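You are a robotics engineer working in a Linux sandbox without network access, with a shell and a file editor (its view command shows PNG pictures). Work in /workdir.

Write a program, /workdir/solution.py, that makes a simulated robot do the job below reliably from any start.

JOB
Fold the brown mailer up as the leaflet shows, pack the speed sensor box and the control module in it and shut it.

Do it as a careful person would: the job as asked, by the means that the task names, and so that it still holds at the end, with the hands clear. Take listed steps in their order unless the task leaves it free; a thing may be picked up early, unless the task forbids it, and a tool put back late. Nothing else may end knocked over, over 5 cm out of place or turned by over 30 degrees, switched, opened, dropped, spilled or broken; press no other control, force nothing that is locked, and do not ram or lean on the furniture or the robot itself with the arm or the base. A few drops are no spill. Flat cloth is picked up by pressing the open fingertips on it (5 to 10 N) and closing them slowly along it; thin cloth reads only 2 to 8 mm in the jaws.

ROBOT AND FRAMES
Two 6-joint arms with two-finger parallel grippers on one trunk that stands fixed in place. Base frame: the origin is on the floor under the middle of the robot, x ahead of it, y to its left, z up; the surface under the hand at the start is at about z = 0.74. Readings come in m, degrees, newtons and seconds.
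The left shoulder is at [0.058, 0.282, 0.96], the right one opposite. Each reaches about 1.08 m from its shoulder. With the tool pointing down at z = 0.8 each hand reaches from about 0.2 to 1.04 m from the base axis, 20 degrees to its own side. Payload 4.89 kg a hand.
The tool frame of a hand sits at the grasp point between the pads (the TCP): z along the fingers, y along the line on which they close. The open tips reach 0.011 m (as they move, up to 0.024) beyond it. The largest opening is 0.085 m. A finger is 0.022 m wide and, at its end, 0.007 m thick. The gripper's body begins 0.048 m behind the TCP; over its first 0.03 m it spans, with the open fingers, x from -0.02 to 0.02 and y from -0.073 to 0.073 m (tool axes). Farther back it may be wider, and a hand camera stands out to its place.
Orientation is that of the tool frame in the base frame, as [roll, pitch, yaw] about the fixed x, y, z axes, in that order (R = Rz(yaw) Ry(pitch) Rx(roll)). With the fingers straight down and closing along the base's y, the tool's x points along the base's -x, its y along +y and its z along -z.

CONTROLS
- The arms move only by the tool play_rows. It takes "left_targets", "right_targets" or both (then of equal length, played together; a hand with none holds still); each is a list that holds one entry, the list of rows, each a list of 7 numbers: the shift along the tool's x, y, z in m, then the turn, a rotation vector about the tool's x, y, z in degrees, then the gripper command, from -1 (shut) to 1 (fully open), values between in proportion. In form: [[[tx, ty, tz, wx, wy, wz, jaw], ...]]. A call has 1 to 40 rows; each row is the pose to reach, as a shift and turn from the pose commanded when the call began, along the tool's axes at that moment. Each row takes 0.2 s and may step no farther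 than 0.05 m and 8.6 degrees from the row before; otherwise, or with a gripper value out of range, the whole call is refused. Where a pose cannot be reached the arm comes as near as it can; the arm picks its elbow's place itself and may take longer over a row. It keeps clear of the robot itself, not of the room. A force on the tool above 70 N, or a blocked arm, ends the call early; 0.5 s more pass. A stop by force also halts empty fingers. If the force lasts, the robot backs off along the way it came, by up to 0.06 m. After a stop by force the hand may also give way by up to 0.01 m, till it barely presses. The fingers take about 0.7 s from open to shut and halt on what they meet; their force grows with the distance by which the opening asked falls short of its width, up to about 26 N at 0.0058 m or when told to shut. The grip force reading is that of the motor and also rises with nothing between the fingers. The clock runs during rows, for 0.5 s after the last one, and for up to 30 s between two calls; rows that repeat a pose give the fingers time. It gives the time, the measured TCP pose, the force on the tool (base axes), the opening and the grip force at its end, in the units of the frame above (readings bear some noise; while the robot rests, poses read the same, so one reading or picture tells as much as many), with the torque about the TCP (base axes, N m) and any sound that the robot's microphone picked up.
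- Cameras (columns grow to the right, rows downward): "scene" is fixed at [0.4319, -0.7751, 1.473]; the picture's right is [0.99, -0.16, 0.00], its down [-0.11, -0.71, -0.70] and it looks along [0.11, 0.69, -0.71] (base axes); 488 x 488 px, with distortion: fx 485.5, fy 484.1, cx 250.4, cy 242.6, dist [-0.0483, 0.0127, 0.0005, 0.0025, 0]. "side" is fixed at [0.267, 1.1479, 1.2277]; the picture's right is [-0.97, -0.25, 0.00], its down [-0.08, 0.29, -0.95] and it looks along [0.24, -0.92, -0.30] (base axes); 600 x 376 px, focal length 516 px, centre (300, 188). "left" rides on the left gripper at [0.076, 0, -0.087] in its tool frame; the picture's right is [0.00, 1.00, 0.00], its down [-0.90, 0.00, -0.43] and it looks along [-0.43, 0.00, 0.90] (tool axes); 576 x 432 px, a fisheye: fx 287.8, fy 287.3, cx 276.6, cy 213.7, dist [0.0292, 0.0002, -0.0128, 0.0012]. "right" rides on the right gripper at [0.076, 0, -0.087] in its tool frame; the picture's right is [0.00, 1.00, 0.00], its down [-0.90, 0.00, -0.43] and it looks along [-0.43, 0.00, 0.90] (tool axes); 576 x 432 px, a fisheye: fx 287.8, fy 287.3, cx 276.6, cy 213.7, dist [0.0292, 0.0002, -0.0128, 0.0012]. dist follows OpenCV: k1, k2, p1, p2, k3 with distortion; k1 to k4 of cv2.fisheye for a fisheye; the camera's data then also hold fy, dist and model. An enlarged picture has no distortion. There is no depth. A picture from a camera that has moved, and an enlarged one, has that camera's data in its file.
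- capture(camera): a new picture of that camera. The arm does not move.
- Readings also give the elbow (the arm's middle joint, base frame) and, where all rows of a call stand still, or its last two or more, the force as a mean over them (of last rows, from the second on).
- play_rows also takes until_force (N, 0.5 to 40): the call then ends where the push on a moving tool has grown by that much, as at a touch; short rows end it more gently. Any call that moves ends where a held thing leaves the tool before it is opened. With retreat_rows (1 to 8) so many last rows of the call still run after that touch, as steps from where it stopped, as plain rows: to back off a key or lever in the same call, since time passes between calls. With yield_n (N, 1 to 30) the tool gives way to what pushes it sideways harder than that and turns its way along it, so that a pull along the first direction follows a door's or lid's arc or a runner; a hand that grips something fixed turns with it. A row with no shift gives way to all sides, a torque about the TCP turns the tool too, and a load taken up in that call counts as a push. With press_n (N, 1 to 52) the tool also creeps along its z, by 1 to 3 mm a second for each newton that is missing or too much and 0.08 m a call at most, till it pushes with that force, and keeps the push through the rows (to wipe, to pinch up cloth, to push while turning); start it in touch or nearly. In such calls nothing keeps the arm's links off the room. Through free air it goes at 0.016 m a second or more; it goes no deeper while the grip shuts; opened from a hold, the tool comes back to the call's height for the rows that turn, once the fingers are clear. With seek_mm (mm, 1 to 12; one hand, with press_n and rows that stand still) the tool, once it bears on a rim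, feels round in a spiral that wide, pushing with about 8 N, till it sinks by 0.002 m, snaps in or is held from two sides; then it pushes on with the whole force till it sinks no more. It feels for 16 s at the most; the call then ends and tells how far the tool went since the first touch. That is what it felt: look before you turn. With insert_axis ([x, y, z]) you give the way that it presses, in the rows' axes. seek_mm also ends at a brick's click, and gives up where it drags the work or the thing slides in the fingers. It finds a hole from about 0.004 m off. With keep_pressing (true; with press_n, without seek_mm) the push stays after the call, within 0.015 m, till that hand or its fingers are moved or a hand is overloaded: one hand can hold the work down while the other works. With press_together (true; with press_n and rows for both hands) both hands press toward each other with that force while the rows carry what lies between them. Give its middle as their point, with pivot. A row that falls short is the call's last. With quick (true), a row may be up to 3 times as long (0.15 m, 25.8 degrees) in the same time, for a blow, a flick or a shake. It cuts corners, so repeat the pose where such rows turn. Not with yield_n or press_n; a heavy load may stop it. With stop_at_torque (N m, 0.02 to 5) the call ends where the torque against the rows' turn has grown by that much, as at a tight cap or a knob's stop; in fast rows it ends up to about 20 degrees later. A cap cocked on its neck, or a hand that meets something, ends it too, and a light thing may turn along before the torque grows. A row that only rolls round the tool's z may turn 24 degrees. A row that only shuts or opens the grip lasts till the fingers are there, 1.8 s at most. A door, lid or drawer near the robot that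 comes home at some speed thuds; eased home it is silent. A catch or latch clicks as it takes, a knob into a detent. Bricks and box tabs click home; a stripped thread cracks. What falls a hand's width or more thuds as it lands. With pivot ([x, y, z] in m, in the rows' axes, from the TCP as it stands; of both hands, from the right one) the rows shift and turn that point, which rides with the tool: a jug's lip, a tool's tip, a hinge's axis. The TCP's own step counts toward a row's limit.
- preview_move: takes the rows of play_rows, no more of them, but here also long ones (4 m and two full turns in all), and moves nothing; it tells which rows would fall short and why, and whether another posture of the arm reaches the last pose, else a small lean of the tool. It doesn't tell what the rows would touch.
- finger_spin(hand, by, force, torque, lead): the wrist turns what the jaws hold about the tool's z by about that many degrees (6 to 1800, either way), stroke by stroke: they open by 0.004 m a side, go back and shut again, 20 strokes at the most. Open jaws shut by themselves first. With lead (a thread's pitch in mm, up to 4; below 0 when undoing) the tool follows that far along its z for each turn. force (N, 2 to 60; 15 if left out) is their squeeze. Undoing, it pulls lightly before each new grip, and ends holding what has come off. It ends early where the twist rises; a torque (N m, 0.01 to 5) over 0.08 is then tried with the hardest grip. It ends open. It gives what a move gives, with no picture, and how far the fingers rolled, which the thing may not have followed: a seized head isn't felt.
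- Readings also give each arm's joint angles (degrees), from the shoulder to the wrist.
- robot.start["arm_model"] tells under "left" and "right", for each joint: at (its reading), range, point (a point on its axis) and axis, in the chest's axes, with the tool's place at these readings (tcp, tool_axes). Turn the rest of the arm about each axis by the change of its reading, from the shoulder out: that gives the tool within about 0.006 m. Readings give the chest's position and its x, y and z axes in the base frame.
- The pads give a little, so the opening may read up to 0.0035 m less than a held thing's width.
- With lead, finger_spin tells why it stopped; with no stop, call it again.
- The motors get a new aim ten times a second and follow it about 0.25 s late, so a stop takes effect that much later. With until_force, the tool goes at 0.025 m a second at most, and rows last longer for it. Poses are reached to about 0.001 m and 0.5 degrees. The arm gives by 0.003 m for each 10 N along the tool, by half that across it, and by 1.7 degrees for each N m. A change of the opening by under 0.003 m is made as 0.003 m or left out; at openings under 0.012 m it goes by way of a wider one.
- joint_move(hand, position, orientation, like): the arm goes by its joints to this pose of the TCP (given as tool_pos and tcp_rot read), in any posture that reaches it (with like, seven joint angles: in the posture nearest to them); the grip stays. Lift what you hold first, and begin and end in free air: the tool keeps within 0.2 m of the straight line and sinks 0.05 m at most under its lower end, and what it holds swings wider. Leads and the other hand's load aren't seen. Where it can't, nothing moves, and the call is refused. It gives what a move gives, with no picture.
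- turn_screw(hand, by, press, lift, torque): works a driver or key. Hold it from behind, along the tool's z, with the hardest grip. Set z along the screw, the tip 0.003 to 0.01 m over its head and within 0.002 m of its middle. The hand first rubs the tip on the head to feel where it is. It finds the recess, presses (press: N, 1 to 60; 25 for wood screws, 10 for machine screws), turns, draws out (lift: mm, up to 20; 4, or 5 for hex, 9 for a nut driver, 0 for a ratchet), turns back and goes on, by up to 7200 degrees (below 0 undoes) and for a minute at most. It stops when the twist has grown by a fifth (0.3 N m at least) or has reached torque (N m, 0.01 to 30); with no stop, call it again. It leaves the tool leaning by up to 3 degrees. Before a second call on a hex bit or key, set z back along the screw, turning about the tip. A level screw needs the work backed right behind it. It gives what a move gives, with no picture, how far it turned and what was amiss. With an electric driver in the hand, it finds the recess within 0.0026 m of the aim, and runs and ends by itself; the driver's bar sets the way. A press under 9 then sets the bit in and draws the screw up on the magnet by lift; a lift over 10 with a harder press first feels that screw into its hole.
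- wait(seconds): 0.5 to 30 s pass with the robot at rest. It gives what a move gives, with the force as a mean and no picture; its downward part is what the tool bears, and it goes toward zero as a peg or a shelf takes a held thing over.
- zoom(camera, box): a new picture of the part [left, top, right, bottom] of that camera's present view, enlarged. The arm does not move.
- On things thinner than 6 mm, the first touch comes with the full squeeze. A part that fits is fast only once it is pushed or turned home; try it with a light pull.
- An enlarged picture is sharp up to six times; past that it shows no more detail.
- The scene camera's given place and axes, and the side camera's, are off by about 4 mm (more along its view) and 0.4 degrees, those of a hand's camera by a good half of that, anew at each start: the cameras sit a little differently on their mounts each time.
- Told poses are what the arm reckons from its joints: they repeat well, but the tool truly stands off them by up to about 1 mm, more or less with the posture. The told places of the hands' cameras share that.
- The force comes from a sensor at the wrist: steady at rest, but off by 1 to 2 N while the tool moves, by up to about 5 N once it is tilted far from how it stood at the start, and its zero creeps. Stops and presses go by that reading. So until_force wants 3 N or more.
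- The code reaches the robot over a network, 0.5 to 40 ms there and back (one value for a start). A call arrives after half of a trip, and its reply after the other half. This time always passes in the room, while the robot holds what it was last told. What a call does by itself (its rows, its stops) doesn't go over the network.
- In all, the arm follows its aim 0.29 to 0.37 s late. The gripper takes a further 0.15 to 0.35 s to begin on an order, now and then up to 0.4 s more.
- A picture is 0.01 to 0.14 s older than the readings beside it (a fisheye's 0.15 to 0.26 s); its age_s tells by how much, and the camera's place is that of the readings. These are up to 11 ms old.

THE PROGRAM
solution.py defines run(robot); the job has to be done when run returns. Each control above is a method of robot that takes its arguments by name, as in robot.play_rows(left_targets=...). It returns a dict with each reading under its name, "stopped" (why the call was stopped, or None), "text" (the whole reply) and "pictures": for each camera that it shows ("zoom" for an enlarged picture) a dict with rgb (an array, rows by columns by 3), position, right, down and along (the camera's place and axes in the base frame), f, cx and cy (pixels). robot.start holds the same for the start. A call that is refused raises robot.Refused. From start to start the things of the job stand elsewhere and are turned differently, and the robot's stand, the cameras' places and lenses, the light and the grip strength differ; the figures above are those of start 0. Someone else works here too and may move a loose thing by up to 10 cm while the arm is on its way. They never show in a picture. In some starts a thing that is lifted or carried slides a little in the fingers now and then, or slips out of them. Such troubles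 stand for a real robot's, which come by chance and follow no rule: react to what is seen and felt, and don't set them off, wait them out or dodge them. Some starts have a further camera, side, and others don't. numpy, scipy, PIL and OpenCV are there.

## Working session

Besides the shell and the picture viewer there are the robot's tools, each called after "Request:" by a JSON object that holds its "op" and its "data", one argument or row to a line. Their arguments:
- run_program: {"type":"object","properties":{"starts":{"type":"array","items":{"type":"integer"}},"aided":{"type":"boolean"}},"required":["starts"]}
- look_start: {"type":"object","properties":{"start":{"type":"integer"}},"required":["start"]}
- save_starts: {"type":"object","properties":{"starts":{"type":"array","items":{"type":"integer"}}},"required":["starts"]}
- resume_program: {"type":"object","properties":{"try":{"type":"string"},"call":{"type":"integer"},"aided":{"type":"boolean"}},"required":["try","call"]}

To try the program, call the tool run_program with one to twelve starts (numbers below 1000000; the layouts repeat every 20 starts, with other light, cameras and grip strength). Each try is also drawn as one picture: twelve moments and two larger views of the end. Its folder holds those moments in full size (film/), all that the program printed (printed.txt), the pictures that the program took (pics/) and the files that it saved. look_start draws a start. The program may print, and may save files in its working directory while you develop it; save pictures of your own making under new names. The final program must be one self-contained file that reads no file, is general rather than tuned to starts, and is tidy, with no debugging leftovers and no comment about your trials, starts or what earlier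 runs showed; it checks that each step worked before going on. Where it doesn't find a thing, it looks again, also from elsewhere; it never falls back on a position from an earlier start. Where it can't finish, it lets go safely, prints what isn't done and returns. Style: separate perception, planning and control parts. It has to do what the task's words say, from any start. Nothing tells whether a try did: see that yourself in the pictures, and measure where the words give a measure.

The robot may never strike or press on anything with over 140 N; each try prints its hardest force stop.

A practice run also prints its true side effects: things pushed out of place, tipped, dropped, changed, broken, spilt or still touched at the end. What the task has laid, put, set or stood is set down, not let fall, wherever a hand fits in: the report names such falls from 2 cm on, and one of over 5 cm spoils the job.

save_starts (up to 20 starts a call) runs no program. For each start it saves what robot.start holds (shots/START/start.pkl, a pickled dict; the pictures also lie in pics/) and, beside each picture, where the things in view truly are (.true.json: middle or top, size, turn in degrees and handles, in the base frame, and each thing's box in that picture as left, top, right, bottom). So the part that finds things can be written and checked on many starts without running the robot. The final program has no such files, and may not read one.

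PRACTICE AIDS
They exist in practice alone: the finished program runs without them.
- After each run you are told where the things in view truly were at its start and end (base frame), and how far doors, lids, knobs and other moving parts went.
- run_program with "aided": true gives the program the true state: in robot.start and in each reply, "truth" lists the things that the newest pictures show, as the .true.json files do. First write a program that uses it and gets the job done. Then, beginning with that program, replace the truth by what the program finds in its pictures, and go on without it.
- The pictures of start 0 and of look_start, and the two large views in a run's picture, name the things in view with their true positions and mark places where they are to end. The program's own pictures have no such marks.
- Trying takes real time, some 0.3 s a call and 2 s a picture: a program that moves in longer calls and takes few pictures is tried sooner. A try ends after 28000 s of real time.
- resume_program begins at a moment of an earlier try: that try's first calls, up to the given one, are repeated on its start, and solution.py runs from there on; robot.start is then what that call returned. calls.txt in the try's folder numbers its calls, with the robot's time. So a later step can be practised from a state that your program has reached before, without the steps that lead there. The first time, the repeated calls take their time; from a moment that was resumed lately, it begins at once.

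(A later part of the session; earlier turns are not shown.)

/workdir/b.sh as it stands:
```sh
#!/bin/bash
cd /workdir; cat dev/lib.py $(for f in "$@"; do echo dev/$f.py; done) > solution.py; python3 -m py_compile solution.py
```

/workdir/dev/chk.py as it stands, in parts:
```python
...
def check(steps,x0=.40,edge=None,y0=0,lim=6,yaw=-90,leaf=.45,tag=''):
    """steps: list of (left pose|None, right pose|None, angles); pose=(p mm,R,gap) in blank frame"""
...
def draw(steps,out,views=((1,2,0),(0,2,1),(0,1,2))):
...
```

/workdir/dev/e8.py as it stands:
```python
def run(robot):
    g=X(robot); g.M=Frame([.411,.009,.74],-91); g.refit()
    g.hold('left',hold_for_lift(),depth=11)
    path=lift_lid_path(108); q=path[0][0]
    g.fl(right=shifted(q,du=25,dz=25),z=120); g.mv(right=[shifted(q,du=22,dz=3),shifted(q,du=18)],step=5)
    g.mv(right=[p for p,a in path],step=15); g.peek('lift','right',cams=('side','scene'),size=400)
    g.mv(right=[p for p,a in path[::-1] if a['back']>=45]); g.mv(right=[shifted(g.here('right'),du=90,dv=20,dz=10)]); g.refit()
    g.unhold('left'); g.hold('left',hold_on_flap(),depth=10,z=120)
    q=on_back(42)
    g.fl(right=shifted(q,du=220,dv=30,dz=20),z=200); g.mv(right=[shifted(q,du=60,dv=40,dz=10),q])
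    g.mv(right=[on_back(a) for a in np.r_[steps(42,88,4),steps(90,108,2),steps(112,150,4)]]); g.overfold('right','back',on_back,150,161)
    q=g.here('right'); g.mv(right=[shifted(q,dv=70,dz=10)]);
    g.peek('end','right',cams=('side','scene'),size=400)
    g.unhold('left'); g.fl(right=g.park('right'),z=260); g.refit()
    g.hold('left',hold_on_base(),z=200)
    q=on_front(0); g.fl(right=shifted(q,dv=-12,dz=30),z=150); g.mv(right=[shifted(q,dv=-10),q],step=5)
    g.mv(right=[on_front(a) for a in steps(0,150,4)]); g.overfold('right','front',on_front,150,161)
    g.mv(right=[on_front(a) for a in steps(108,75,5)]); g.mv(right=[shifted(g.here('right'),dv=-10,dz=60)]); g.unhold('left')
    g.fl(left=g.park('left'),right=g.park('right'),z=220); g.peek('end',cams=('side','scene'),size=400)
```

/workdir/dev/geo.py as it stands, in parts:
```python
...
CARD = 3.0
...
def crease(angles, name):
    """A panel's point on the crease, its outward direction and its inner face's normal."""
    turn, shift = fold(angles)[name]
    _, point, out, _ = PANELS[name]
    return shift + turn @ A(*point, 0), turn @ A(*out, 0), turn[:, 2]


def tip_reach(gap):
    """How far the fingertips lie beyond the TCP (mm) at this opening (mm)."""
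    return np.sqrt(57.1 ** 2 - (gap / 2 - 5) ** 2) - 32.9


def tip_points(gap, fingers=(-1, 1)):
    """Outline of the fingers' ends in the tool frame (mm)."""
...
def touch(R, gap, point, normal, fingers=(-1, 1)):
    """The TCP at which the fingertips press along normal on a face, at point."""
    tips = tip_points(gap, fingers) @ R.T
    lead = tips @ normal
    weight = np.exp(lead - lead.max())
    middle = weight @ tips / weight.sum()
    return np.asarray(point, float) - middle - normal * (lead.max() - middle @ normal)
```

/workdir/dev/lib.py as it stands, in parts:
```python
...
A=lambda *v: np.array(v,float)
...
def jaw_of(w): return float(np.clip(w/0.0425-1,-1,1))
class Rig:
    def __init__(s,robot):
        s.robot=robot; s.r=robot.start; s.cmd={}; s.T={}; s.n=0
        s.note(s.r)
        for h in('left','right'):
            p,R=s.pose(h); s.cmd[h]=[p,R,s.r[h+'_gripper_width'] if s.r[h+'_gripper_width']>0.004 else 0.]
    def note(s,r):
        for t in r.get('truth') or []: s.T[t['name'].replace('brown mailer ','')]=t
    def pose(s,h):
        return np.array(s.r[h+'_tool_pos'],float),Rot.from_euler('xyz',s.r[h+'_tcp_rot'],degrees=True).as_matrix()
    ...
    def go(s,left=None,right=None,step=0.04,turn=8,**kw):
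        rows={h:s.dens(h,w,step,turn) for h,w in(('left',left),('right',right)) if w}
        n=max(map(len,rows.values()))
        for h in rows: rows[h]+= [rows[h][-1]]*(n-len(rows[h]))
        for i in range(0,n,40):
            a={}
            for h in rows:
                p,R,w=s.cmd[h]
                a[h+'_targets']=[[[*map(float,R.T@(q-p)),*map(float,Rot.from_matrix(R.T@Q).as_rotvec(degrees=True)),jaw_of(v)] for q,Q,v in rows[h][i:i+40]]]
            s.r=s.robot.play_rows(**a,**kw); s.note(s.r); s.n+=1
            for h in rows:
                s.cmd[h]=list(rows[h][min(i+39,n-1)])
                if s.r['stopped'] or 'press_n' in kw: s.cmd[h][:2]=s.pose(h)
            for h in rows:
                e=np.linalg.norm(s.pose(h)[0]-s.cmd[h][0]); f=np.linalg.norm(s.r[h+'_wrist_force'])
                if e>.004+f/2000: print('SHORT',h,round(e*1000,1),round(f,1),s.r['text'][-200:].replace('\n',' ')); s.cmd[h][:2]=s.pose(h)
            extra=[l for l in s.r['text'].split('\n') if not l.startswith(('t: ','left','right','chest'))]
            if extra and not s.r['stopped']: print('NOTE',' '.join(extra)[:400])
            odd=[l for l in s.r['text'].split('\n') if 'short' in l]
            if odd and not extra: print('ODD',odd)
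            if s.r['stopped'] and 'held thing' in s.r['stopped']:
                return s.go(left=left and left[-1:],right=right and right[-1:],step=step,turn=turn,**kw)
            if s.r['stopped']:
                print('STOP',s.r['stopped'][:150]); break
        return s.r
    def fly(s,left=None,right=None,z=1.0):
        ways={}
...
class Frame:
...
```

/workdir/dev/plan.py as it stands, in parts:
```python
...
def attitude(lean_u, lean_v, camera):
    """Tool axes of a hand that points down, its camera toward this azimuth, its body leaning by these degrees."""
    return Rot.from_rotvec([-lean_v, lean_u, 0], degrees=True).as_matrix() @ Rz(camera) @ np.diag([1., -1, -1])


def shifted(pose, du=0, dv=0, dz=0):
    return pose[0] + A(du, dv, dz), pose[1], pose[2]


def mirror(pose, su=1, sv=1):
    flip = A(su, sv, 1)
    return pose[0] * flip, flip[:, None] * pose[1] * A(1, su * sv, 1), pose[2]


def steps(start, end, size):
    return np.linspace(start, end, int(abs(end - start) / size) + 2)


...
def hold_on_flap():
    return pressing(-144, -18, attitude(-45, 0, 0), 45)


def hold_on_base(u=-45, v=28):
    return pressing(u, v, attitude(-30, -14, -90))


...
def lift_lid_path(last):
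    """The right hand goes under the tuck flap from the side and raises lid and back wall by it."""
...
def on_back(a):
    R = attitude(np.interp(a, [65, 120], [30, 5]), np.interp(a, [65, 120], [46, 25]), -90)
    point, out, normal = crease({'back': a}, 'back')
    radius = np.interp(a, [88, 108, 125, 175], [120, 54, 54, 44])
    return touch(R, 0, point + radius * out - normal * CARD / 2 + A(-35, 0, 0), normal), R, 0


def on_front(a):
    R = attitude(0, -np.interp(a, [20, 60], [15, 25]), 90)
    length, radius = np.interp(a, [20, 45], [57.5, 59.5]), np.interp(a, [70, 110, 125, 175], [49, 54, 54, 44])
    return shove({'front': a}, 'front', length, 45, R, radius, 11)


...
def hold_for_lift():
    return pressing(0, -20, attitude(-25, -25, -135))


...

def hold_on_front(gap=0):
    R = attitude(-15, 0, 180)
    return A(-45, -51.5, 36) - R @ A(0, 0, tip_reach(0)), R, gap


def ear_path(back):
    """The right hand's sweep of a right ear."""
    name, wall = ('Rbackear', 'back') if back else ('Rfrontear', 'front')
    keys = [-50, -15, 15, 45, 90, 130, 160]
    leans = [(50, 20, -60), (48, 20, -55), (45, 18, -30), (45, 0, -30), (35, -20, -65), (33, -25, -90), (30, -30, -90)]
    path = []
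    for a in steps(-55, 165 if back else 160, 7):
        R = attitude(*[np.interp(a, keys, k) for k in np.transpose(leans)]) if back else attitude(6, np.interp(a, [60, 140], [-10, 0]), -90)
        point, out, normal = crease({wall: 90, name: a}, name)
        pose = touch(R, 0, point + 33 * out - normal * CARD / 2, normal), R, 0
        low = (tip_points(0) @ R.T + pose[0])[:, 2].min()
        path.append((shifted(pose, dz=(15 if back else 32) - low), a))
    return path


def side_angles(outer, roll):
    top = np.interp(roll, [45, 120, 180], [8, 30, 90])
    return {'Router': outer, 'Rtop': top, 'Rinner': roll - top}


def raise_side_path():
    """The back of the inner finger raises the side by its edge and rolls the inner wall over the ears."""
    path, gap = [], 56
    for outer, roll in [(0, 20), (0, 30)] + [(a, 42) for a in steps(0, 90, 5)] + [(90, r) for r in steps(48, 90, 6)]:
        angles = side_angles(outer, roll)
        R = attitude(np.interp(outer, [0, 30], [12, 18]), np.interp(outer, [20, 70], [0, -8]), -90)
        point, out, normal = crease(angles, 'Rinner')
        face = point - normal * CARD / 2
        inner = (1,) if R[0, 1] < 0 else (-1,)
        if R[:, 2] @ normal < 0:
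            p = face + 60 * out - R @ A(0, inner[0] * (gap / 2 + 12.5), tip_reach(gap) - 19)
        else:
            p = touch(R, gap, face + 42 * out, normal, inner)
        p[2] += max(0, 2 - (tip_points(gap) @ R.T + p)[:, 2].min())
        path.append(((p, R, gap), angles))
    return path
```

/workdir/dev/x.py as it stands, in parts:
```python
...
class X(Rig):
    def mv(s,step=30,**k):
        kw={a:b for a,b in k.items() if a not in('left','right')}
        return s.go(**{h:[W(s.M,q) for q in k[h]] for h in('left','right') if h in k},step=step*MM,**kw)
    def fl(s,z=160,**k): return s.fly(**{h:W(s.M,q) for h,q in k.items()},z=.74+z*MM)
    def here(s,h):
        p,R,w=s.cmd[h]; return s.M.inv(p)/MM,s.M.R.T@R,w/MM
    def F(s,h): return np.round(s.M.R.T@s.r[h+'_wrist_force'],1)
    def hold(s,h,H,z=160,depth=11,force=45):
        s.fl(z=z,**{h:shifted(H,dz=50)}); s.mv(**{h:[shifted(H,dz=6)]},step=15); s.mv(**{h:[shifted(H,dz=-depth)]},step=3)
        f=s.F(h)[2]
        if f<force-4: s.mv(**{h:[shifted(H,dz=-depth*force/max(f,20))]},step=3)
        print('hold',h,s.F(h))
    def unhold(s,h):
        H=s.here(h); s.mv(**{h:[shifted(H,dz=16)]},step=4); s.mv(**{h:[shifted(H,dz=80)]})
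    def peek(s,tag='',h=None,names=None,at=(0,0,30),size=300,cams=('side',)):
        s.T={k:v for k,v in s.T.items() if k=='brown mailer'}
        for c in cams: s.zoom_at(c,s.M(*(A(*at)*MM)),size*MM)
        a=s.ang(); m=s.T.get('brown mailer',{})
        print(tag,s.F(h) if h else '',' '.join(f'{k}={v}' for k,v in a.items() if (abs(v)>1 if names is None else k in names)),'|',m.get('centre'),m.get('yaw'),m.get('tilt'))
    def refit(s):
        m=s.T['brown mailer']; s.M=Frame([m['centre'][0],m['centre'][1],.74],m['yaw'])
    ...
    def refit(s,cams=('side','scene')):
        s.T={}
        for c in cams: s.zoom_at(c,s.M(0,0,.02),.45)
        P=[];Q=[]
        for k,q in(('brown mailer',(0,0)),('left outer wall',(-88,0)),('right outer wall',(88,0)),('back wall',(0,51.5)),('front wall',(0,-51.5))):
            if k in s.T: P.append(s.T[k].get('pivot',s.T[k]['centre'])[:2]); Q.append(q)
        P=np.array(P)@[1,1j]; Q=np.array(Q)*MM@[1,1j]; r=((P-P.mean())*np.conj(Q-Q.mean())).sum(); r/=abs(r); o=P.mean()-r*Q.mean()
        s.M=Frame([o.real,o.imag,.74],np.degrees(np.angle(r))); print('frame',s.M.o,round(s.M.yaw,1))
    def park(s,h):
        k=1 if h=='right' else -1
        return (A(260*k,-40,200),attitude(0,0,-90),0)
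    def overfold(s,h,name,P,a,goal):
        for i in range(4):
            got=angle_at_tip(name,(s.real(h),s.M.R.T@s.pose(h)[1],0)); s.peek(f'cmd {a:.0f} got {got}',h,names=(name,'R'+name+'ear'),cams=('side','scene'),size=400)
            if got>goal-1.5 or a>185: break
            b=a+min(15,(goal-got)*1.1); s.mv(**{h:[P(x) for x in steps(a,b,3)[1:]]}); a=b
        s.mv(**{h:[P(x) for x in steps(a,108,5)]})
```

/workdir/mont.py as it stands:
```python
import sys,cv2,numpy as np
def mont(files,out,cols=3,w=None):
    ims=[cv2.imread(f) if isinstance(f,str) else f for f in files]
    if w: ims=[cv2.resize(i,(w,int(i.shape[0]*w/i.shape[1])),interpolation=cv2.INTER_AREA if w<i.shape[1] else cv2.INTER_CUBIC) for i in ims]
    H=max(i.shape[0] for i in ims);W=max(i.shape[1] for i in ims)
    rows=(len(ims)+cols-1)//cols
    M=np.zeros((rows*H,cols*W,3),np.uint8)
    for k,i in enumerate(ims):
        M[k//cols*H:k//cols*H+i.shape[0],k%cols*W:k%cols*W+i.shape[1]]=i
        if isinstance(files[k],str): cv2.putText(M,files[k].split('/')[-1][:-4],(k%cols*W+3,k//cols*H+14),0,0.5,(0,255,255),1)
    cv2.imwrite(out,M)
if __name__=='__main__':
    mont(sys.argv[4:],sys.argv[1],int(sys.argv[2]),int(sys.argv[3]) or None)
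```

```bash
cd /workdir; ls runs/024_start0 runs/024_start0/film runs/024_start0/pics | head -80; cat runs/024_start0/printed.txt; tail -45 runs/024_start0/calls.txt | cut -c1-160
```

```text
runs/024_start0:
calls.txt
film
film.png
pics
printed.txt
solution.py

runs/024_start0/film:
00_86s.png
01_96s.png
02_112s.png
03_120s.png
04_128s.png
05_147s.png
06_150s.png
07_157s.png
08_178s.png
09_183s.png
10_196s.png
11_203s.png

runs/024_start0/pics:
101_side.json
101_side.png
102_zoom.json
102_zoom.png
103_scene.json
103_scene.png
104_zoom.json
104_zoom.png
116_side.json
116_side.png
117_zoom.json
117_zoom.png
118_scene.json
118_scene.png
119_zoom.json
119_zoom.png
123_side.json
123_side.png
124_zoom.json
124_zoom.png
125_scene.json
125_scene.png
126_zoom.json
126_zoom.png
139_side.json
139_side.png
140_zoom.json
140_zoom.png
141_scene.json
141_scene.png
142_zoom.json
142_zoom.png
144_side.json
144_side.png
145_zoom.json
145_zoom.png
146_scene.json
146_scene.png
147_zoom.json
147_zoom.png
149_side.json
149_side.png
150_zoom.json
150_zoom.png
151_scene.json
151_scene.png
152_zoom.json
152_zoom.png
154_side.json
154_side.png
155_zoom.json
155_zoom.png
156_scene.json
156_scene.png
157_zoom.json
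157_zoom.png
160_side.json
frame [0.4114 0.0094 0.74  ] -91.6
hold left [-4.5 -5.9 45.4]
lift [-2.   1.3  1.2] back=97.9 lid=21.1 tuckflap=40.2 | [0.413, 0.011, 0.741] -89.0 0
frame [0.4128 0.011  0.74  ] -88.7
hold left [ 0.4 -4.9 42.6]
cmd 150 got 142.0 [ 1.3 10.2 12.7] back=141.9 Rbackear=-8.8 | [0.412, 0.011, 0.742] -89.0 0
cmd 165 got 152.0 [ 4.3 21.1 17.9] back=148.8 Rbackear=-25.9 | [0.407, 0.01, 0.742] -91.0 0
cmd 175 got 157.25 [ 4.6 14.7 29.5] back=153.6 Rbackear=-41.9 | [0.407, 0.01, 0.741] -91.0 0
cmd 179 got 162.0 [ 4.7 10.7 31.5] back=158.4 Rbackear=-60.2 | [0.407, 0.01, 0.741] -91.0 0
end [0.5 0.3 0.5] back=92.5 Lbackear=-33.3 Linner=24.4 Lwalltop=1.1 lid=9.9 Rbackear=-33.3 tuckflap=33.3 | [0.407, 0.01, 0.742] -91.0 0
frame [0.4077 0.0098 0.74  ] -90.7
hold left [ -8.4 -14.5  66.4]
STOP stopped in row 28 (right hand): the force on the tool passed its limit at 106 N (the readings are from after the stop); the commanded pose is now the 
STOP stopped in row 10 (right hand): the force on the tool passed its limit at 80 N (the readings are from after the stop); the commanded pose is now the m
STOP stopped in row 3 (right hand): the force on the tool passed its limit at 85 N (the readings are from after the stop); the commanded pose is now the me
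cmd 150 got 60.0 [ 3.  -1.3  5.1] front=1.3 Rfrontear=0.2 | [0.395, 0.016, 0.741] -110.0 0
STOP stopped in row 5 (right hand): the force on the tool passed its limit at 86 N (the readings are from after the stop); the commanded pose is now the me
cmd 165 got 77.5 [ 1.8 -1.9  3.8] front=1.2 Rfrontear=1.2 | [0.442, 0.04, 0.742] -93.0 0
NOTE stops so far: 4, the hardest at 106 N
cmd 180 got 175.5 [ 14.7 -19.4  17.1] front=0.0 Rfrontear=1.0 | [0.475, 0.064, 0.741] -73.0 0
NOTE stops so far: 4, the hardest at 106 N
NOTE stops so far: 4, the hardest at 106 N
NOTE stops so far: 4, the hardest at 106 N
SHORT left 32.2 2.6 joints allow a turn about the tool's z of: [180.0, -160.0] chest position: [-0.0001, 0.0001, 0.96] chest axes: [[1.0, 0.0, 0.0], [0.0, 1.0, 0.0], [0.0, 0.0, 1.0]] stops so far: 4, the hardest at 106 N
NOTE stops so far: 4, the hardest at 106 N
NOTE stops so far: 4, the hardest at 106 N
NOTE stops so far: 4, the hardest at 106 N
end  Lbackear=-39.9 Lfrontear=1.1 Linner=25.2 Llidwing=-2.1 Lwalltop=1.1 lid=2.1 Rinner=24.1 tuckflap=68.5 | [0.414, 0.046, 0.741] -78.0 0
133 151.6 s zoom
134 155.4 s play_rows
135 156.6 s play_rows
136 156.7 s capture
137 156.7 s zoom
138 156.7 s capture
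139 156.7 s zoom
140 158.1 s play_rows
141 158.9 s play_rows
142 160.2 s play_rows
143 164.0 s play_rows
144 164.0 s capture
145 164.0 s zoom
146 164.0 s capture
147 164.1 s zoom
148 168.5 s play_rows
149 169.8 s play_rows
150 171.6 s play_rows
151 177.7 s play_rows
152 180.0 s play_rows
153 181.2 s play_rows
154 181.2 s capture
155 181.3 s zoom
156 181.3 s capture
157 181.3 s zoom
158 182.7 s play_rows
159 182.8 s capture
160 182.8 s zoom
161 182.8 s capture
162 182.8 s zoom
163 185.1 s play_rows
164 185.2 s capture
165 185.2 s zoom
166 185.2 s capture
167 185.2 s zoom
168 189.9 s play_rows
169 192.2 s play_rows
170 193.4 s play_rows
171 194.9 s play_rows
172 196.3 s play_rows
173 202.8 s play_rows
174 202.8 s capture
175 202.8 s zoom
176 202.8 s capture
177 202.8 s zoom
```

```bash
cd /workdir; python mont.py v/a.png 3 480 runs/024_start0/film/05_147s.png runs/024_start0/film/06_150s.png runs/024_start0/film/07_157s.png runs/024_start0/film/08_178s.png runs/024_start0/pics/140_zoom.png runs/024_start0/pics/145_zoom.png; sed -n 118,136p runs/024_start0/calls.txt | cut -c1-100 | tr '\n' ';'; cat runs/024_start0/printed.txt | grep -n STOP | head -1 | cut -c1-500
```

```text
118 146.8 s zoom;119 148.6 s play_rows;120 148.7 s capture;121 148.7 s zoom;122 148.7 s capture;123 148.8 s zoom;124 150.2 s play_rows;125 150.3 s capture;126 150.3 s zoom;127 150.3 s capture;128 150.4 s zoom;129 151.4 s play_rows;130 151.5 s capture;131 151.5 s zoom;132 151.5 s capture;133 151.6 s zoom;134 155.4 s play_rows;135 156.6 s play_rows;136 156.7 s capture;13:STOP stopped in row 28 (right hand): the force on the tool passed its limit at 106 N (the readings are from after the stop); the commanded pose is now the 
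```

View /workdir/v/a.png

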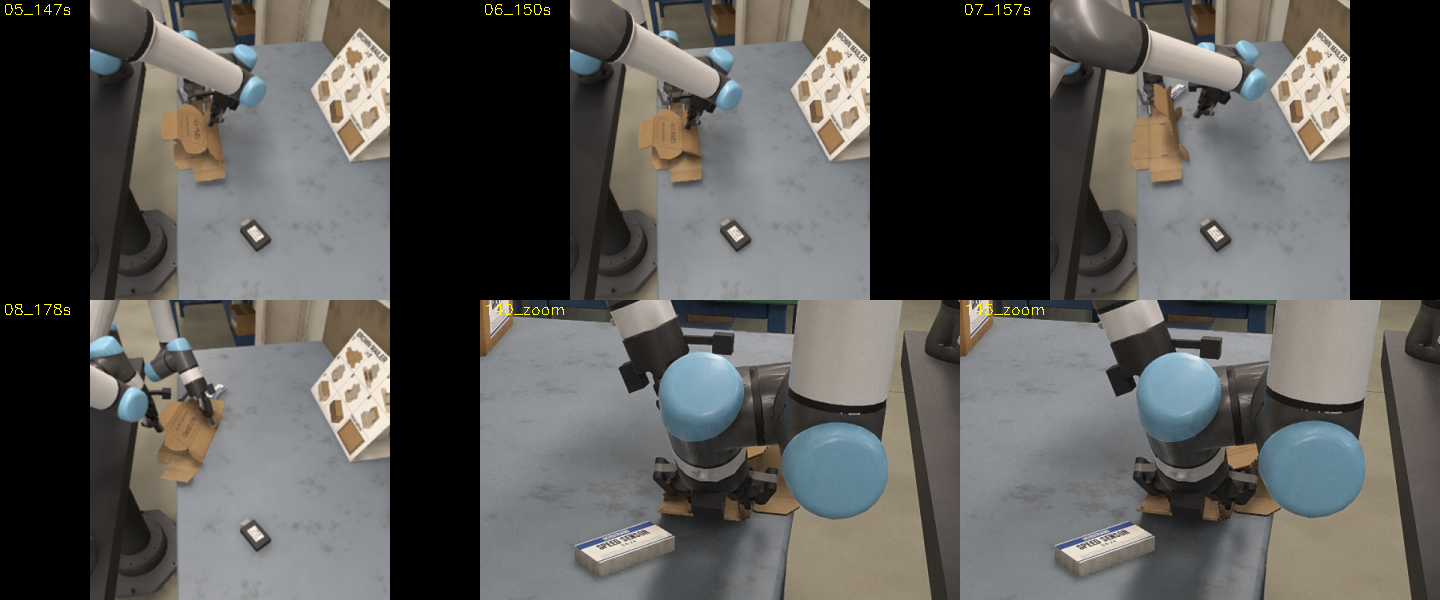

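```bash
cd /workdir; python - <<'E'
import cv2
a=cv2.imread('runs/024_start0/film/08_178s.png'); print(a.shape)
h,w=a.shape[:2]
cv2.imwrite('v/a.png',cv2.resize(a[int(h*.05):int(h*.7),:int(w*.55)],None,fx=2.2,fy=2.2,interpolation=cv2.INTER_CUBIC))
E
diff <(sed -n '/def lift_lid_path/,/return path/p' runs/023_start0/solution.py) <(sed -n '/def lift_lid_path/,/return path/p' dev/plan.py)
```

```text
(400, 640, 3)
6c6
<         R = attitude(42, np.interp(a, [30, 100], [0, 20]), 180)
---
>         R = attitude(np.interp(a, [2, 16], [40, 56]), np.interp(a, [30, 100], [0, 20]), 180)
10c10
<         p = point + radius * out + A(np.interp(a, [0, 6], [66, 62]), 0, 0) - R @ A(0, 0, tip_reach(0))
---
>         p = point + radius * out + A(np.interp(a, [0, 6, 16], [66, 62, 58]), 0, 0) - R @ A(0, 0, tip_reach(0))
```

View /workdir/v/a.png

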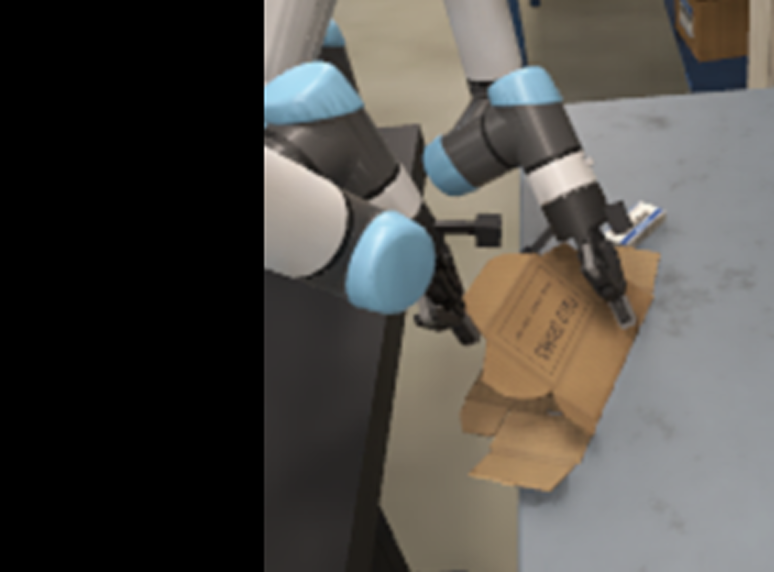

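```bash
cd /workdir; python - <<'E'
import re
s=open('dev/plan.py').read()
s=s.replace("R = attitude(np.interp(a, [2, 16], [40, 56]), np.interp(a, [30, 100], [0, 20]), 180)","R = attitude(42, np.interp(a, [30, 100], [0, 20]), 180)")
s=s.replace("A(np.interp(a, [0, 6, 16], [66, 62, 58]), 0, 0)","A(np.interp(a, [0, 6], [66, 62]), 0, 0)")
open('dev/plan.py','w').write(s)
s=open('dev/lib.py').read()
s=s.replace("print('STOP',s.r['stopped'][:150]); break","print('STOP',s.r['stopped'][:150])\n                if 'until_force' not in kw: raise Abort()\n                break")
s=s.replace("s.cmd[h][:2]=s.pose(h)\n            extra","s.cmd[h][:2]=s.pose(h)\n            extra")
s=s.replace("            if extra and not s.r['stopped']: print('NOTE',' '.join(extra)[:400])\n","            if extra and not s.r['stopped']:\n                print('NOTE',' '.join(extra)[:300])\n                if 'out of reach' in extra[0]: raise Abort()\n")
s=s.replace("class Rig:","class Abort(Exception): pass\nclass Rig:")
s=s.replace("print('SHORT',h,round(e*1000,1),round(f,1),s.r['text'][-200:].replace('\\n',' '))","print('SHORT',h,round(e*1000,1),round(f,1))")
open('dev/lib.py','w').write(s)
open('dev/x.py','a').write('''
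def run(robot):
    g=X(robot); g.M=Frame([.411,.009,.74],-91)
    try: exp(g)
    except Abort: print('ABORT'); g.peek('abort',cams=('side','scene'),size=400)
''')
E
cat > dev/e1.py <<'E'
BOTH=('side','scene')
def exp(g):
    g.refit()
    g.hold('left',hold_for_lift(),depth=8,force=32)
    path=lift_lid_path(108); q=path[0][0]
    g.fl(right=shifted(q,du=25,dz=25),z=120); g.mv(right=[shifted(q,du=22,dz=3),shifted(q,du=18)],step=5)
    g.mv(right=[p for p,a in path],step=15); g.peek('lift','right',cams=BOTH,size=400)
    g.mv(right=[p for p,a in path[::-1] if a['back']>=45]); g.mv(right=[shifted(g.here('right'),du=90,dv=20,dz=10)]); g.refit()
    g.unhold('left'); g.hold('left',hold_on_base(),z=90)
    q=on_front(0); g.fl(right=shifted(q,dv=-12,dz=30),z=190); g.mv(right=[shifted(q,dv=-10),q],step=5)
    g.mv(right=[on_front(a) for a in steps(0,150,4)]); g.overfold('right','front',on_front,150,160)
    g.mv(right=[on_front(a) for a in steps(108,75,5)]); g.mv(right=[shifted(g.here('right'),dv=-10,dz=60)]); g.unhold('left')
    g.fl(right=g.park('right'),z=220); g.refit(); g.peek('front done',cams=BOTH,size=400)
    g.hold('left',hold_on_flap(),depth=10,z=120)
    q=on_back(42)
    g.fl(right=shifted(q,du=220,dv=30,dz=20),z=200); g.mv(right=[shifted(q,du=60,dv=40,dz=10),q])
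    g.mv(right=[on_back(a) for a in np.r_[steps(42,88,4),steps(90,108,2),steps(112,150,4)]]); g.overfold('right','back',on_back,150,160)
    q=g.here('right'); g.mv(right=[shifted(q,dv=70,dz=10)]);
    g.unhold('left'); g.fl(left=g.park('left'),right=g.park('right'),z=260); g.refit(); g.peek('end',cams=BOTH,size=400)
E
sed -i "s/names=(name,'R'+name+'ear'),cams=('side','scene')/names=('front','back','lid','R'+name+'ear'),cams=('side','scene')/" dev/x.py; ./b.sh geo plan x e1
```

```text
(no output)
```

Request:
{"op": "resume_program", "data": {
  "try": "022_start0",
  "call": 83,
  "aided": true
}}

```text
start 0: the program ran to its end; ended at 209 s after 95 calls; force stops 0; side effects: none; picture: runs/025_start0/film.png
truly, at the start (base frame, m): brown mailer middle [0.51, 0.011, 0.741], turned -92.0 degrees; speed sensor box middle [0.476, 0.281, 0.749], turned -130.0 degrees; brown mailer inside top [0.514, 0.01, 0.743], turned -92.0 degrees; control module middle [0.516, -0.385, 0.749], turned 117.0 degrees; brown mailer left inner wall middle [0.517, 0.195, 0.741], turned to -0.0 degrees (shut 90.0, open 0.0); brown mailer left wall top middle [0.516, 0.162, 0.741], turned to -0.0 degrees (shut 90.0, open 0.0); brown mailer left back ear middle [0.594, 0.115, 0.741], turned to 0.0 degrees (shut 90.0, open 0.0); brown mailer left outer wall middle [0.515, 0.129, 0.741], turned to -0.0 degrees (shut 90.0, open 0.0); brown mailer left lid wing middle [0.675, 0.103, 0.741], turned to 0.0 degrees (shut 90.0, open 0.0); brown mailer left front ear middle [0.434, 0.121, 0.741], turned to -0.0 degrees (shut 90.0, open 0.0); brown mailer right inner wall middle [0.502, -0.174, 0.741], turned to -0.0 degrees (shut 90.0, open 0.0); brown mailer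 back wall middle [0.591, 0.007, 0.741], turned to -0.0 degrees (shut 90.0, open 0.0); brown mailer lid middle [0.671, 0.004, 0.741], turned to -0.0 degrees (shut 90.0, open 0.0); brown mailer right wall top middle [0.504, -0.141, 0.741], turned to -0.0 degrees (shut 90.0, open 0.0); brown mailer tuck flap middle [0.747, 0.001, 0.741], turned to -0.0 degrees (shut 90.0, open 0.0); brown mailer right back ear middle [0.585, -0.1, 0.741], turned to 0.0 degrees (shut 90.0, open 0.0)
truly, at the end (base frame, m): brown mailer middle [0.409, 0.009, 0.741], turned -89.0 degrees; speed sensor box middle [0.476, 0.281, 0.749], turned -130.0 degrees; brown mailer inside top [0.413, 0.009, 0.743], turned -89.0 degrees; control module middle [0.516, -0.385, 0.749], turned 117.0 degrees; brown mailer right lid wing middle [0.462, -0.089, 0.852], turned to 0.1 degrees (shut 90.0, open 0.0); brown mailer right inner wall middle [0.411, -0.172, 0.754], turned to 24.6 degrees (shut 90.0, open 0.0); brown mailer left inner wall middle [0.406, 0.191, 0.754], turned to 24.4 degrees (shut 90.0, open 0.0); brown mailer left lid wing middle [0.459, 0.109, 0.852], turned to 0.1 degrees (shut 90.0, open 0.0); brown mailer right wall top middle [0.411, -0.143, 0.742], turned to 0.0 degrees (shut 90.0, open 0.0); brown mailer left wall top middle [0.407, 0.161, 0.742], turned to 1.1 degrees (shut 90.0, open 0.0); brown mailer left front ear middle [0.338, 0.112, 0.767], turned to -33.0 degrees (shut 90.0, open 0.0); brown mailer right front ear middle [0.341, -0.096, 0.767], turned to -32.9 degrees (shut 90.0, open 0.0); brown mailer right outer wall middle [0.41, -0.109, 0.742], turned to 0.2 degrees (shut 90.0, open 0.0); brown mailer right back ear middle [0.472, -0.095, 0.77], turned to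 -28.9 degrees (shut 90.0, open 0.0); brown mailer left outer wall middle [0.407, 0.128, 0.741], turned to -0.0 degrees (shut 90.0, open 0.0); brown mailer left back ear middle [0.47, 0.115, 0.77], turned to -28.9 degrees (shut 90.0, open 0.0)
truly, parts that move: brown mailer left inner wall turns from 90 (shut) to 0 (open) degrees: -0 at the start, -0 to 24.5 on the way, 24.4 at the end; brown mailer left wall top turns from 90 (shut) to 0 (open) degrees: -0 at the start, -0 to 1.1 on the way, 1.1 at the end; brown mailer left back ear turns from 90 (shut) to 0 (open) degrees: 0 at the start, -56.1 to 0.1 on the way, -28.9 at the end; brown mailer left outer wall turns from 90 (shut) to 0 (open) degrees: -0 at the start, -0.1 to 0.2 on the way, -0 at the end; brown mailer left lid wing turns from 90 (shut) to 0 (open) degrees: 0 at the start, 0 to 0.1 on the way, 0.1 at the end; brown mailer left front ear turns from 90 (shut) to 0 (open) degrees: -0 at the start, -68.9 to -0 on the way, -33 at the end; brown mailer right inner wall turns from 90 (shut) to 0 (open) degrees: -0 at the start, -0 to 24.6 on the way, 24.6 at the end; brown mailer back wall turns from 90 (shut) to 0 (open) degrees: -0 at the start, -0 to 156.8 on the way, 89.8 at the end
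frame [0.4114 0.0094 0.74  ] -91.6
hold left [-3.2 -2.3 32.7]
lift [-1.2  2.8  1.8] back=106.2 lid=11.6 tuckflap=34.6 | [0.413, 0.012, 0.741] -89.0 0
frame [0.4126 0.0114 0.74  ] -88.4
hold left [-2.2 -4.8 54.6]
cmd 150 got 145.25 [ 0.3 -9.5  9.7] back=49.9 front=146.0 lid=3.1 Rfrontear=-24.5 | [0.413, 0.011, 0.741] -88.0 0
cmd 165 got 160.5 [ -0.2 -12.3   8.9] back=49.4 front=158.4 lid=3.0 Rfrontear=-68.9 | [0.415, 0.01, 0.741] -87.0 0
frame [0.4137 0.0108 0.74  ] -87.4
front done  back=49.3 front=85.3 Lfrontear=-33.0 Linner=24.4 lid=3.0 tuckflap=30.7 | [0.414, 0.011, 0.741] -87.0 0
hold left [ 0.6 -4.3 42.1]
cmd 150 got 142.0 [ 0.9  9.9 13.6] back=142.1 front=85.2 lid=3.1 Rbackear=-9.1 | [0.414, 0.011, 0.742] -87.0 0
cmd 165 got 151.75 [ 4.7 19.9 17.6] back=148.7 front=84.4 lid=2.9 Rbackear=-26.0 | [0.408, 0.009, 0.742] -89.0 0
cmd 174 got 156.25 [ 5.3 17.7 26.8] back=153.0 front=78.5 lid=-2.1 Rbackear=-40.4 | [0.408, 0.009, 0.741] -89.0 0
cmd 178 got 160.5 [ 5.4 12.8 30.1] back=156.8 front=78.5 lid=-9.2 Rbackear=-56.1 | [0.408, 0.009, 0.741] -89.0 0
frame [0.4087 0.009  0.74  ] -89.0
end  Lbackear=-28.9 Lfrontear=-33.0 Linner=24.4 Lwalltop=1.1 Rbackear=-28.9 Rfrontear=-32.9 Rinner=24.6 | [0.409, 0.009, 0.741] -89.0 0
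```

```bash
cd /workdir
python - <<'E'
s=open('dev/plan.py').read()
i=s.index('def side_angles')
s=s[:i]+'''def side_angles(outer, roll):
    top = np.interp(roll, [45, 105, 135, 180], [8, 14, 45, 90])
    return {'Router': outer, 'Rtop': top, 'Rinner': roll - top}


def side_path():
    """The inner finger raises the side and rolls the inner wall down over the ears; the outer finger backs the wall."""
    path = []
    for outer, roll in [(0, 15), (0, 28), (2, 40)] + [(a, 52) for a in steps(8, 90, 6)] + [(90, r) for r in steps(58, 180, 6)]:
        angles = side_angles(outer, roll)
        turned = outer + roll
        R = attitude(np.interp(turned, [80, 150, 215, 262], [40, 20, 20, 0]), np.interp(outer, [20, 70], [0, -6]), -90)
        point, out, normal = crease(angles, 'Rinner')
        face = point - normal * CARD / 2
        inner = (1,) if R[0, 1] < 0 else (-1,)
        radius = np.interp(turned, [150, 180, 215, 270], [42, 36, 34, 30])
        gap = np.interp(turned, [100, 150], [0, 50])
        if R[:, 2] @ normal < 0:
            p = face + 60 * out - R @ A(0, inner[0] * 12.5, tip_reach(0) - 16)
        else:
            for _ in range(6):
                p = touch(R, gap, face + radius * out, normal, inner)
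                if turned > 170:
                    slack = (tip_points(gap, (-inner[0],)) @ R.T + p)[:, 0].min() - 89.5
                    gap -= slack - np.interp(turned, [170, 200], [6, 0])
        p[2] += max(0, 2 - (tip_points(gap) @ R.T + p)[:, 2].min())
        path.append(((p, R, gap), angles))
    return path
'''
s=s.replace('''def hold_on_front(gap=0):
    R = attitude(-15, 0, 180)
    return A(-45, -51.5, 36)''','''def hold_on_front(gap=0):
    R = attitude(-25, 0, 180)
    return A(-28, -51.5, 32)''')
open('dev/plan.py','w').write(s)
E
cat > dev/t1.py <<'E'
from chk import *
exec(open('/workdir/dev/plan.py').read())
S={'front':90,'back':90,'lid':3,'tuck':31,'Linner':25,'Rinner':25}
E0={k:-31 for k in('Rfrontear','Lfrontear','Rbackear','Lbackear')}; E1={k:90 for k in E0}
for x0 in(.345,.545):
    check([(hold_on_front(3),p,{**S,**E0,'Rfrontear':a}) for p,a in ear_path(False)],x0,tag='fe')
    check([(hold_on_front(3),p,{**S,**E0,'Rfrontear':90,'Rbackear':a}) for p,a in ear_path(True)],x0,tag='be')
    check([(hold_on_front(3),p,{**S,**E1,**a}) for p,a in side_path()],x0,tag='side')
P=side_path()
for p,a in P[::3]: print(p[0].round(),round(p[2]),[round(v) for v in a.values()])
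draw([(None,p,{**S,**E1,**a}) for p,a in [P[i] for i in(1,8,17,24,30,38)]],'/workdir/v/b.png',views=((0,2,1),))
im=cv2.imread('/workdir/v/b.png'); cv2.imwrite('/workdir/v/a.png',np.vstack([np.hstack(np.split(im,6)[:3]),np.hstack(np.split(im,6)[3:])]))
E
cd dev; python t1.py
```

```text
fe x0 0.345 l.knuckle+|front:4@0 l.knuckle-|front:4@0 l.link+|front:1@0 l.link-|front:1@0 l.pad+|front:0@0 l.pad-|front:-0@0 r.block|tuck:-1@28 r.body|tuck:4@28 r.fback+|Rfrontear:-1@15 r.fback-|Rfrontear:-0@2 r.pad+|Rfrontear:0@31 r.pad-|Rfrontear:0@3
be x0 0.345 l.knuckle+|front:4@0 l.knuckle-|front:4@0 l.link+|front:1@0 l.link-|front:1@0 l.pad+|front:0@0 l.pad-|front:-0@0 r.coupler+|Rfrontear:2@23 r.coupler-|Rfrontear:5@32 r.fback+|Rbackear:-1@0 r.fback+|Rfrontear:1@24 r.fback-|Rbackear:-1@0 r.fback-|Rfrontear:6@28 r.knuckle+|Rbackear:5@0 r.knuckle+|Rfrontear:-0@26 r.knuckle-|Rfrontear:-0@29 r.link+|Rfrontear:-1@28 r.link-|Rfrontear:-1@28 r.pad+|Rbackear:-1@2 r.pad+|Rfrontear:-1@25 r.pad-|Rbackear:-1@3 r.pad-|Rfrontear:-1@27
side x0 0.345 l.knuckle+|front:4@0 l.knuckle-|front:4@0 l.link+|front:1@0 l.link-|front:1@0 l.pad+|front:0@0 l.pad-|front:-0@0 r.block|Rwing:-1@32 r.block|lid:-0@34 r.block|tuck:-1@37 r.body|tuck:0@38 r.coupler+|tuck:5@17 r.fback+|Rinner:-1@5 r.knuckle+|Rinner:5@39 r.knuckle-|Router:5@39 r.pad+|Rbackear:4@39 r.pad+|Rfrontear:4@39 r.pad+|Rinner:-0@31 r.pad+|Rtop:2@39 r.pad-|Rbackear:3@31 r.pad-|Rfrontear:3@37 r.pad-|Rinner:5@9 r.pad-|Router:-0@31 r.pad-|Rtop:1@38 r.pad-|table:2@0
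fe x0 0.545 l.knuckle+|front:4@0 l.knuckle-|front:4@0 l.link+|front:1@0 l.link-|front:1@0 l.pad+|front:0@0 l.pad-|front:-0@0 r.block|tuck:-1@28 r.body|tuck:4@28 r.fback+|Rfrontear:-1@15 r.fback-|Rfrontear:-0@2 r.pad+|Rfrontear:0@31 r.pad-|Rfrontear:0@3
be x0 0.545 l.knuckle+|front:4@0 l.knuckle-|front:4@0 l.link+|front:1@0 l.link-|front:1@0 l.pad+|front:0@0 l.pad-|front:-0@0 r.coupler+|Rfrontear:2@23 r.coupler-|Rfrontear:5@32 r.fback+|Rbackear:-1@0 r.fback+|Rfrontear:1@24 r.fback-|Rbackear:-1@0 r.fback-|Rfrontear:6@28 r.knuckle+|Rbackear:5@0 r.knuckle+|Rfrontear:-0@26 r.knuckle-|Rfrontear:-0@29 r.link+|Rfrontear:-1@28 r.link-|Rfrontear:-1@28 r.pad+|Rbackear:-1@2 r.pad+|Rfrontear:-1@25 r.pad-|Rbackear:-1@3 r.pad-|Rfrontear:-1@27
side x0 0.545 l.knuckle+|front:4@0 l.knuckle-|front:4@0 l.link+|front:1@0 l.link-|front:1@0 l.pad+|front:0@0 l.pad-|front:-0@0 r.block|Rwing:-1@32 r.block|lid:-0@34 r.block|tuck:-1@37 r.body|tuck:0@38 r.coupler+|tuck:5@17 r.fback+|Rinner:-1@5 r.knuckle+|Rinner:5@39 r.knuckle-|Router:5@39 r.pad+|Rbackear:4@39 r.pad+|Rfrontear:4@39 r.pad+|Rinner:-0@31 r.pad+|Rtop:2@39 r.pad-|Rbackear:3@31 r.pad-|Rfrontear:3@37 r.pad-|Rinner:5@9 r.pad-|Router:-0@31 r.pad-|Rtop:1@38 r.pad-|table:2@0
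[228.   0.  25.] 0 [0, 8, 7]
[196.  -0.  52.] 0 [8, 9, 43]
[179.  -0.  81.] 0 [26, 9, 43]
[154.   0. 104.] 0 [43, 9, 43]
[129.   2. 114.] 13 [61, 9, 43]
[105.   3. 112.] 30 [78, 9, 43]
[ 88.   4. 102.] 48 [90, 9, 49]
[82.  4. 90.] 50 [90, 11, 64]
[79.  4. 81.] 45 [90, 13, 80]
[79.  3. 72.] 40 [90, 19, 91]
[80.  3. 63.] 36 [90, 37, 90]
[80.  1. 60.] 28 [90, 55, 90]
[82. -0. 57.] 19 [90, 73, 90]
[85. -2. 54.] 10 [90, 90, 90]
```

View /workdir/v/a.png

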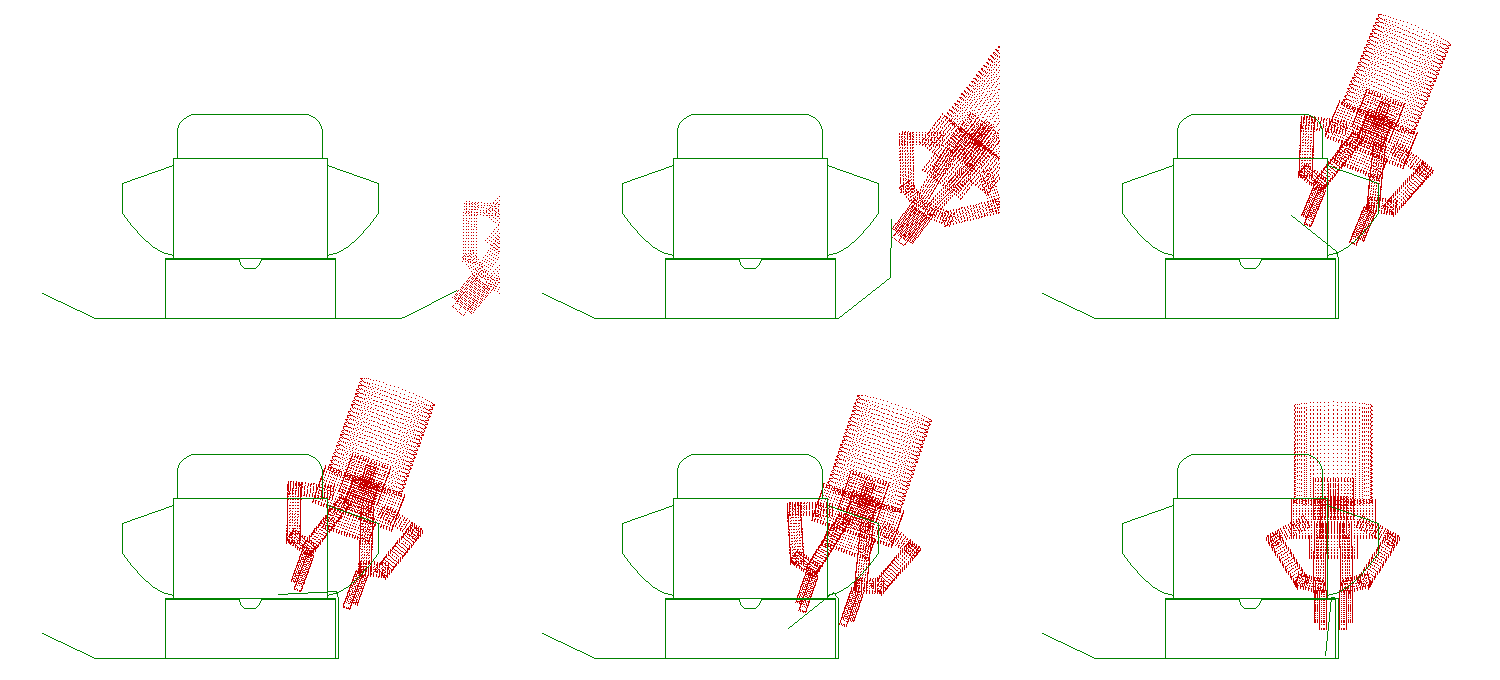

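```bash
cd /workdir; python - <<'E'
s=open('dev/plan.py').read()
s=s.replace("np.interp(outer, [20, 70], [0, -6]), -90)","np.interp(turned, [70, 130, 230], [0, -8, -15]), -90)")
s=s.replace("attitude(6, np.interp(a, [60, 140], [-10, 0]), -90)","attitude(6, np.interp(a, [100, 150], [-14, -6]), -90)")
open('dev/plan.py','w').write(s)
s=open('dev/t1.py').read()
s=s.replace("'Rfrontear':90,'Rbackear':a","'Rbackear':a").replace("{**S,**E0,'Rfrontear':a}","{**S,**E0,'Rbackear':90,'Rfrontear':a}").replace("for x0 in(.345,.545)","for x0 in(.345,)").replace("hold_on_front(3)","None")
s=s[:s.index('P=side_path()')]
open('dev/t1.py','w').write(s)
E
cd dev; python t1.py; cd ..; tail -3 runs/025_start0/calls.txt
cat > dev/e2.py <<'E'
BOTH=('side','scene')
def other(h): return 'left' if h=='right' else 'right'
def pinch(g,h):
    m=lambda q: mirror(q,1 if h=='left' else -1)
    H=hold_on_front(36); up=-H[1][:,2]
    g.fl(z=150,**{h:m(shifted(H,*(up*70)))}); g.mv(**{h:[m(H),m(hold_on_front(0)),m(hold_on_front(0))]},step=12)
    print('pinch',g.F(h),g.r[h+'_gripper_width'])
def unpinch(g,h):
    m=lambda q: mirror(q,1 if h=='left' else -1)
    H=hold_on_front(36); up=-H[1][:,2]
    g.mv(**{h:[m(H),m(H),m(H),m(shifted(H,*(up*80)))]},step=20)
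def ears(g,h):
    m=lambda q: mirror(q,1 if h=='right' else -1); t='R' if h=='right' else 'L'
    for back in(True,False):
        P=ear_path(back); q=P[0][0]; names=('front','back',t+'frontear',t+'backear'); at=(80 if h=='right' else -80,0,30)
        g.fl(z=190,**{h:m(shifted(q,du=40 if back else 0,dv=10 if back else -10,dz=40))}); g.mv(**{h:[m(q)]},step=15)
        for lo,hi in((-99,45),(45,100),(100,200)):
            g.mv(**{h:[m(p) for p,a in P if lo<a<=hi]},step=15); g.peek(f'ear {hi}',h,names=names,cams=BOTH,size=300,at=at)
        g.mv(**{h:[m(p) for p,a in P[::-1] if a>62]}); q=g.here(h)
        g.mv(**{h:[shifted(q,*(-q[1][:,2]*70))]}); g.peek('rel',h,names=names,cams=BOTH,size=300,at=at)
def exp(g):
    g.refit()
    pinch(g,'left'); ears(g,'right'); unpinch(g,'left'); g.fl(left=g.park('left'),right=g.park('right'),z=220); g.refit()
    pinch(g,'right'); ears(g,'left'); g.fl(left=g.park('left'),z=220); g.refit(); g.peek('end',cams=BOTH,size=400)
E
./b.sh geo plan x e2
```

```text
fe x0 0.345 r.fback+|Rfrontear:-1@15 r.fback-|Rfrontear:-0@2 r.pad+|Rbackear:5@23 r.pad+|Rfrontear:-1@31 r.pad-|Rfrontear:0@2
be x0 0.345 r.fback+|Rbackear:-1@0 r.fback-|Rbackear:-1@0 r.knuckle+|Rbackear:5@0 r.pad+|Rbackear:-1@2 r.pad-|Rbackear:-1@3
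side x0 0.345 r.block|tuck:5@36 r.fback+|Rinner:-1@5 r.knuckle+|Rinner:4@39 r.knuckle+|Rtop:5@39 r.knuckle-|Router:4@39 r.knuckle-|Rtop:5@39 r.link+|Rinner:3@39 r.link+|Rtop:3@39 r.link-|Router:3@39 r.link-|Rtop:3@39 r.pad+|Rbackear:4@39 r.pad+|Rfrontear:4@39 r.pad+|Rinner:-0@13 r.pad+|Rtop:2@39 r.pad-|Rbackear:3@36 r.pad-|Rfrontear:3@37 r.pad-|Rinner:5@9 r.pad-|Router:-0@36 r.pad-|Rtop:1@38 r.pad-|table:2@0
176 209.2 s zoom
177 209.2 s capture
178 209.2 s zoom
```

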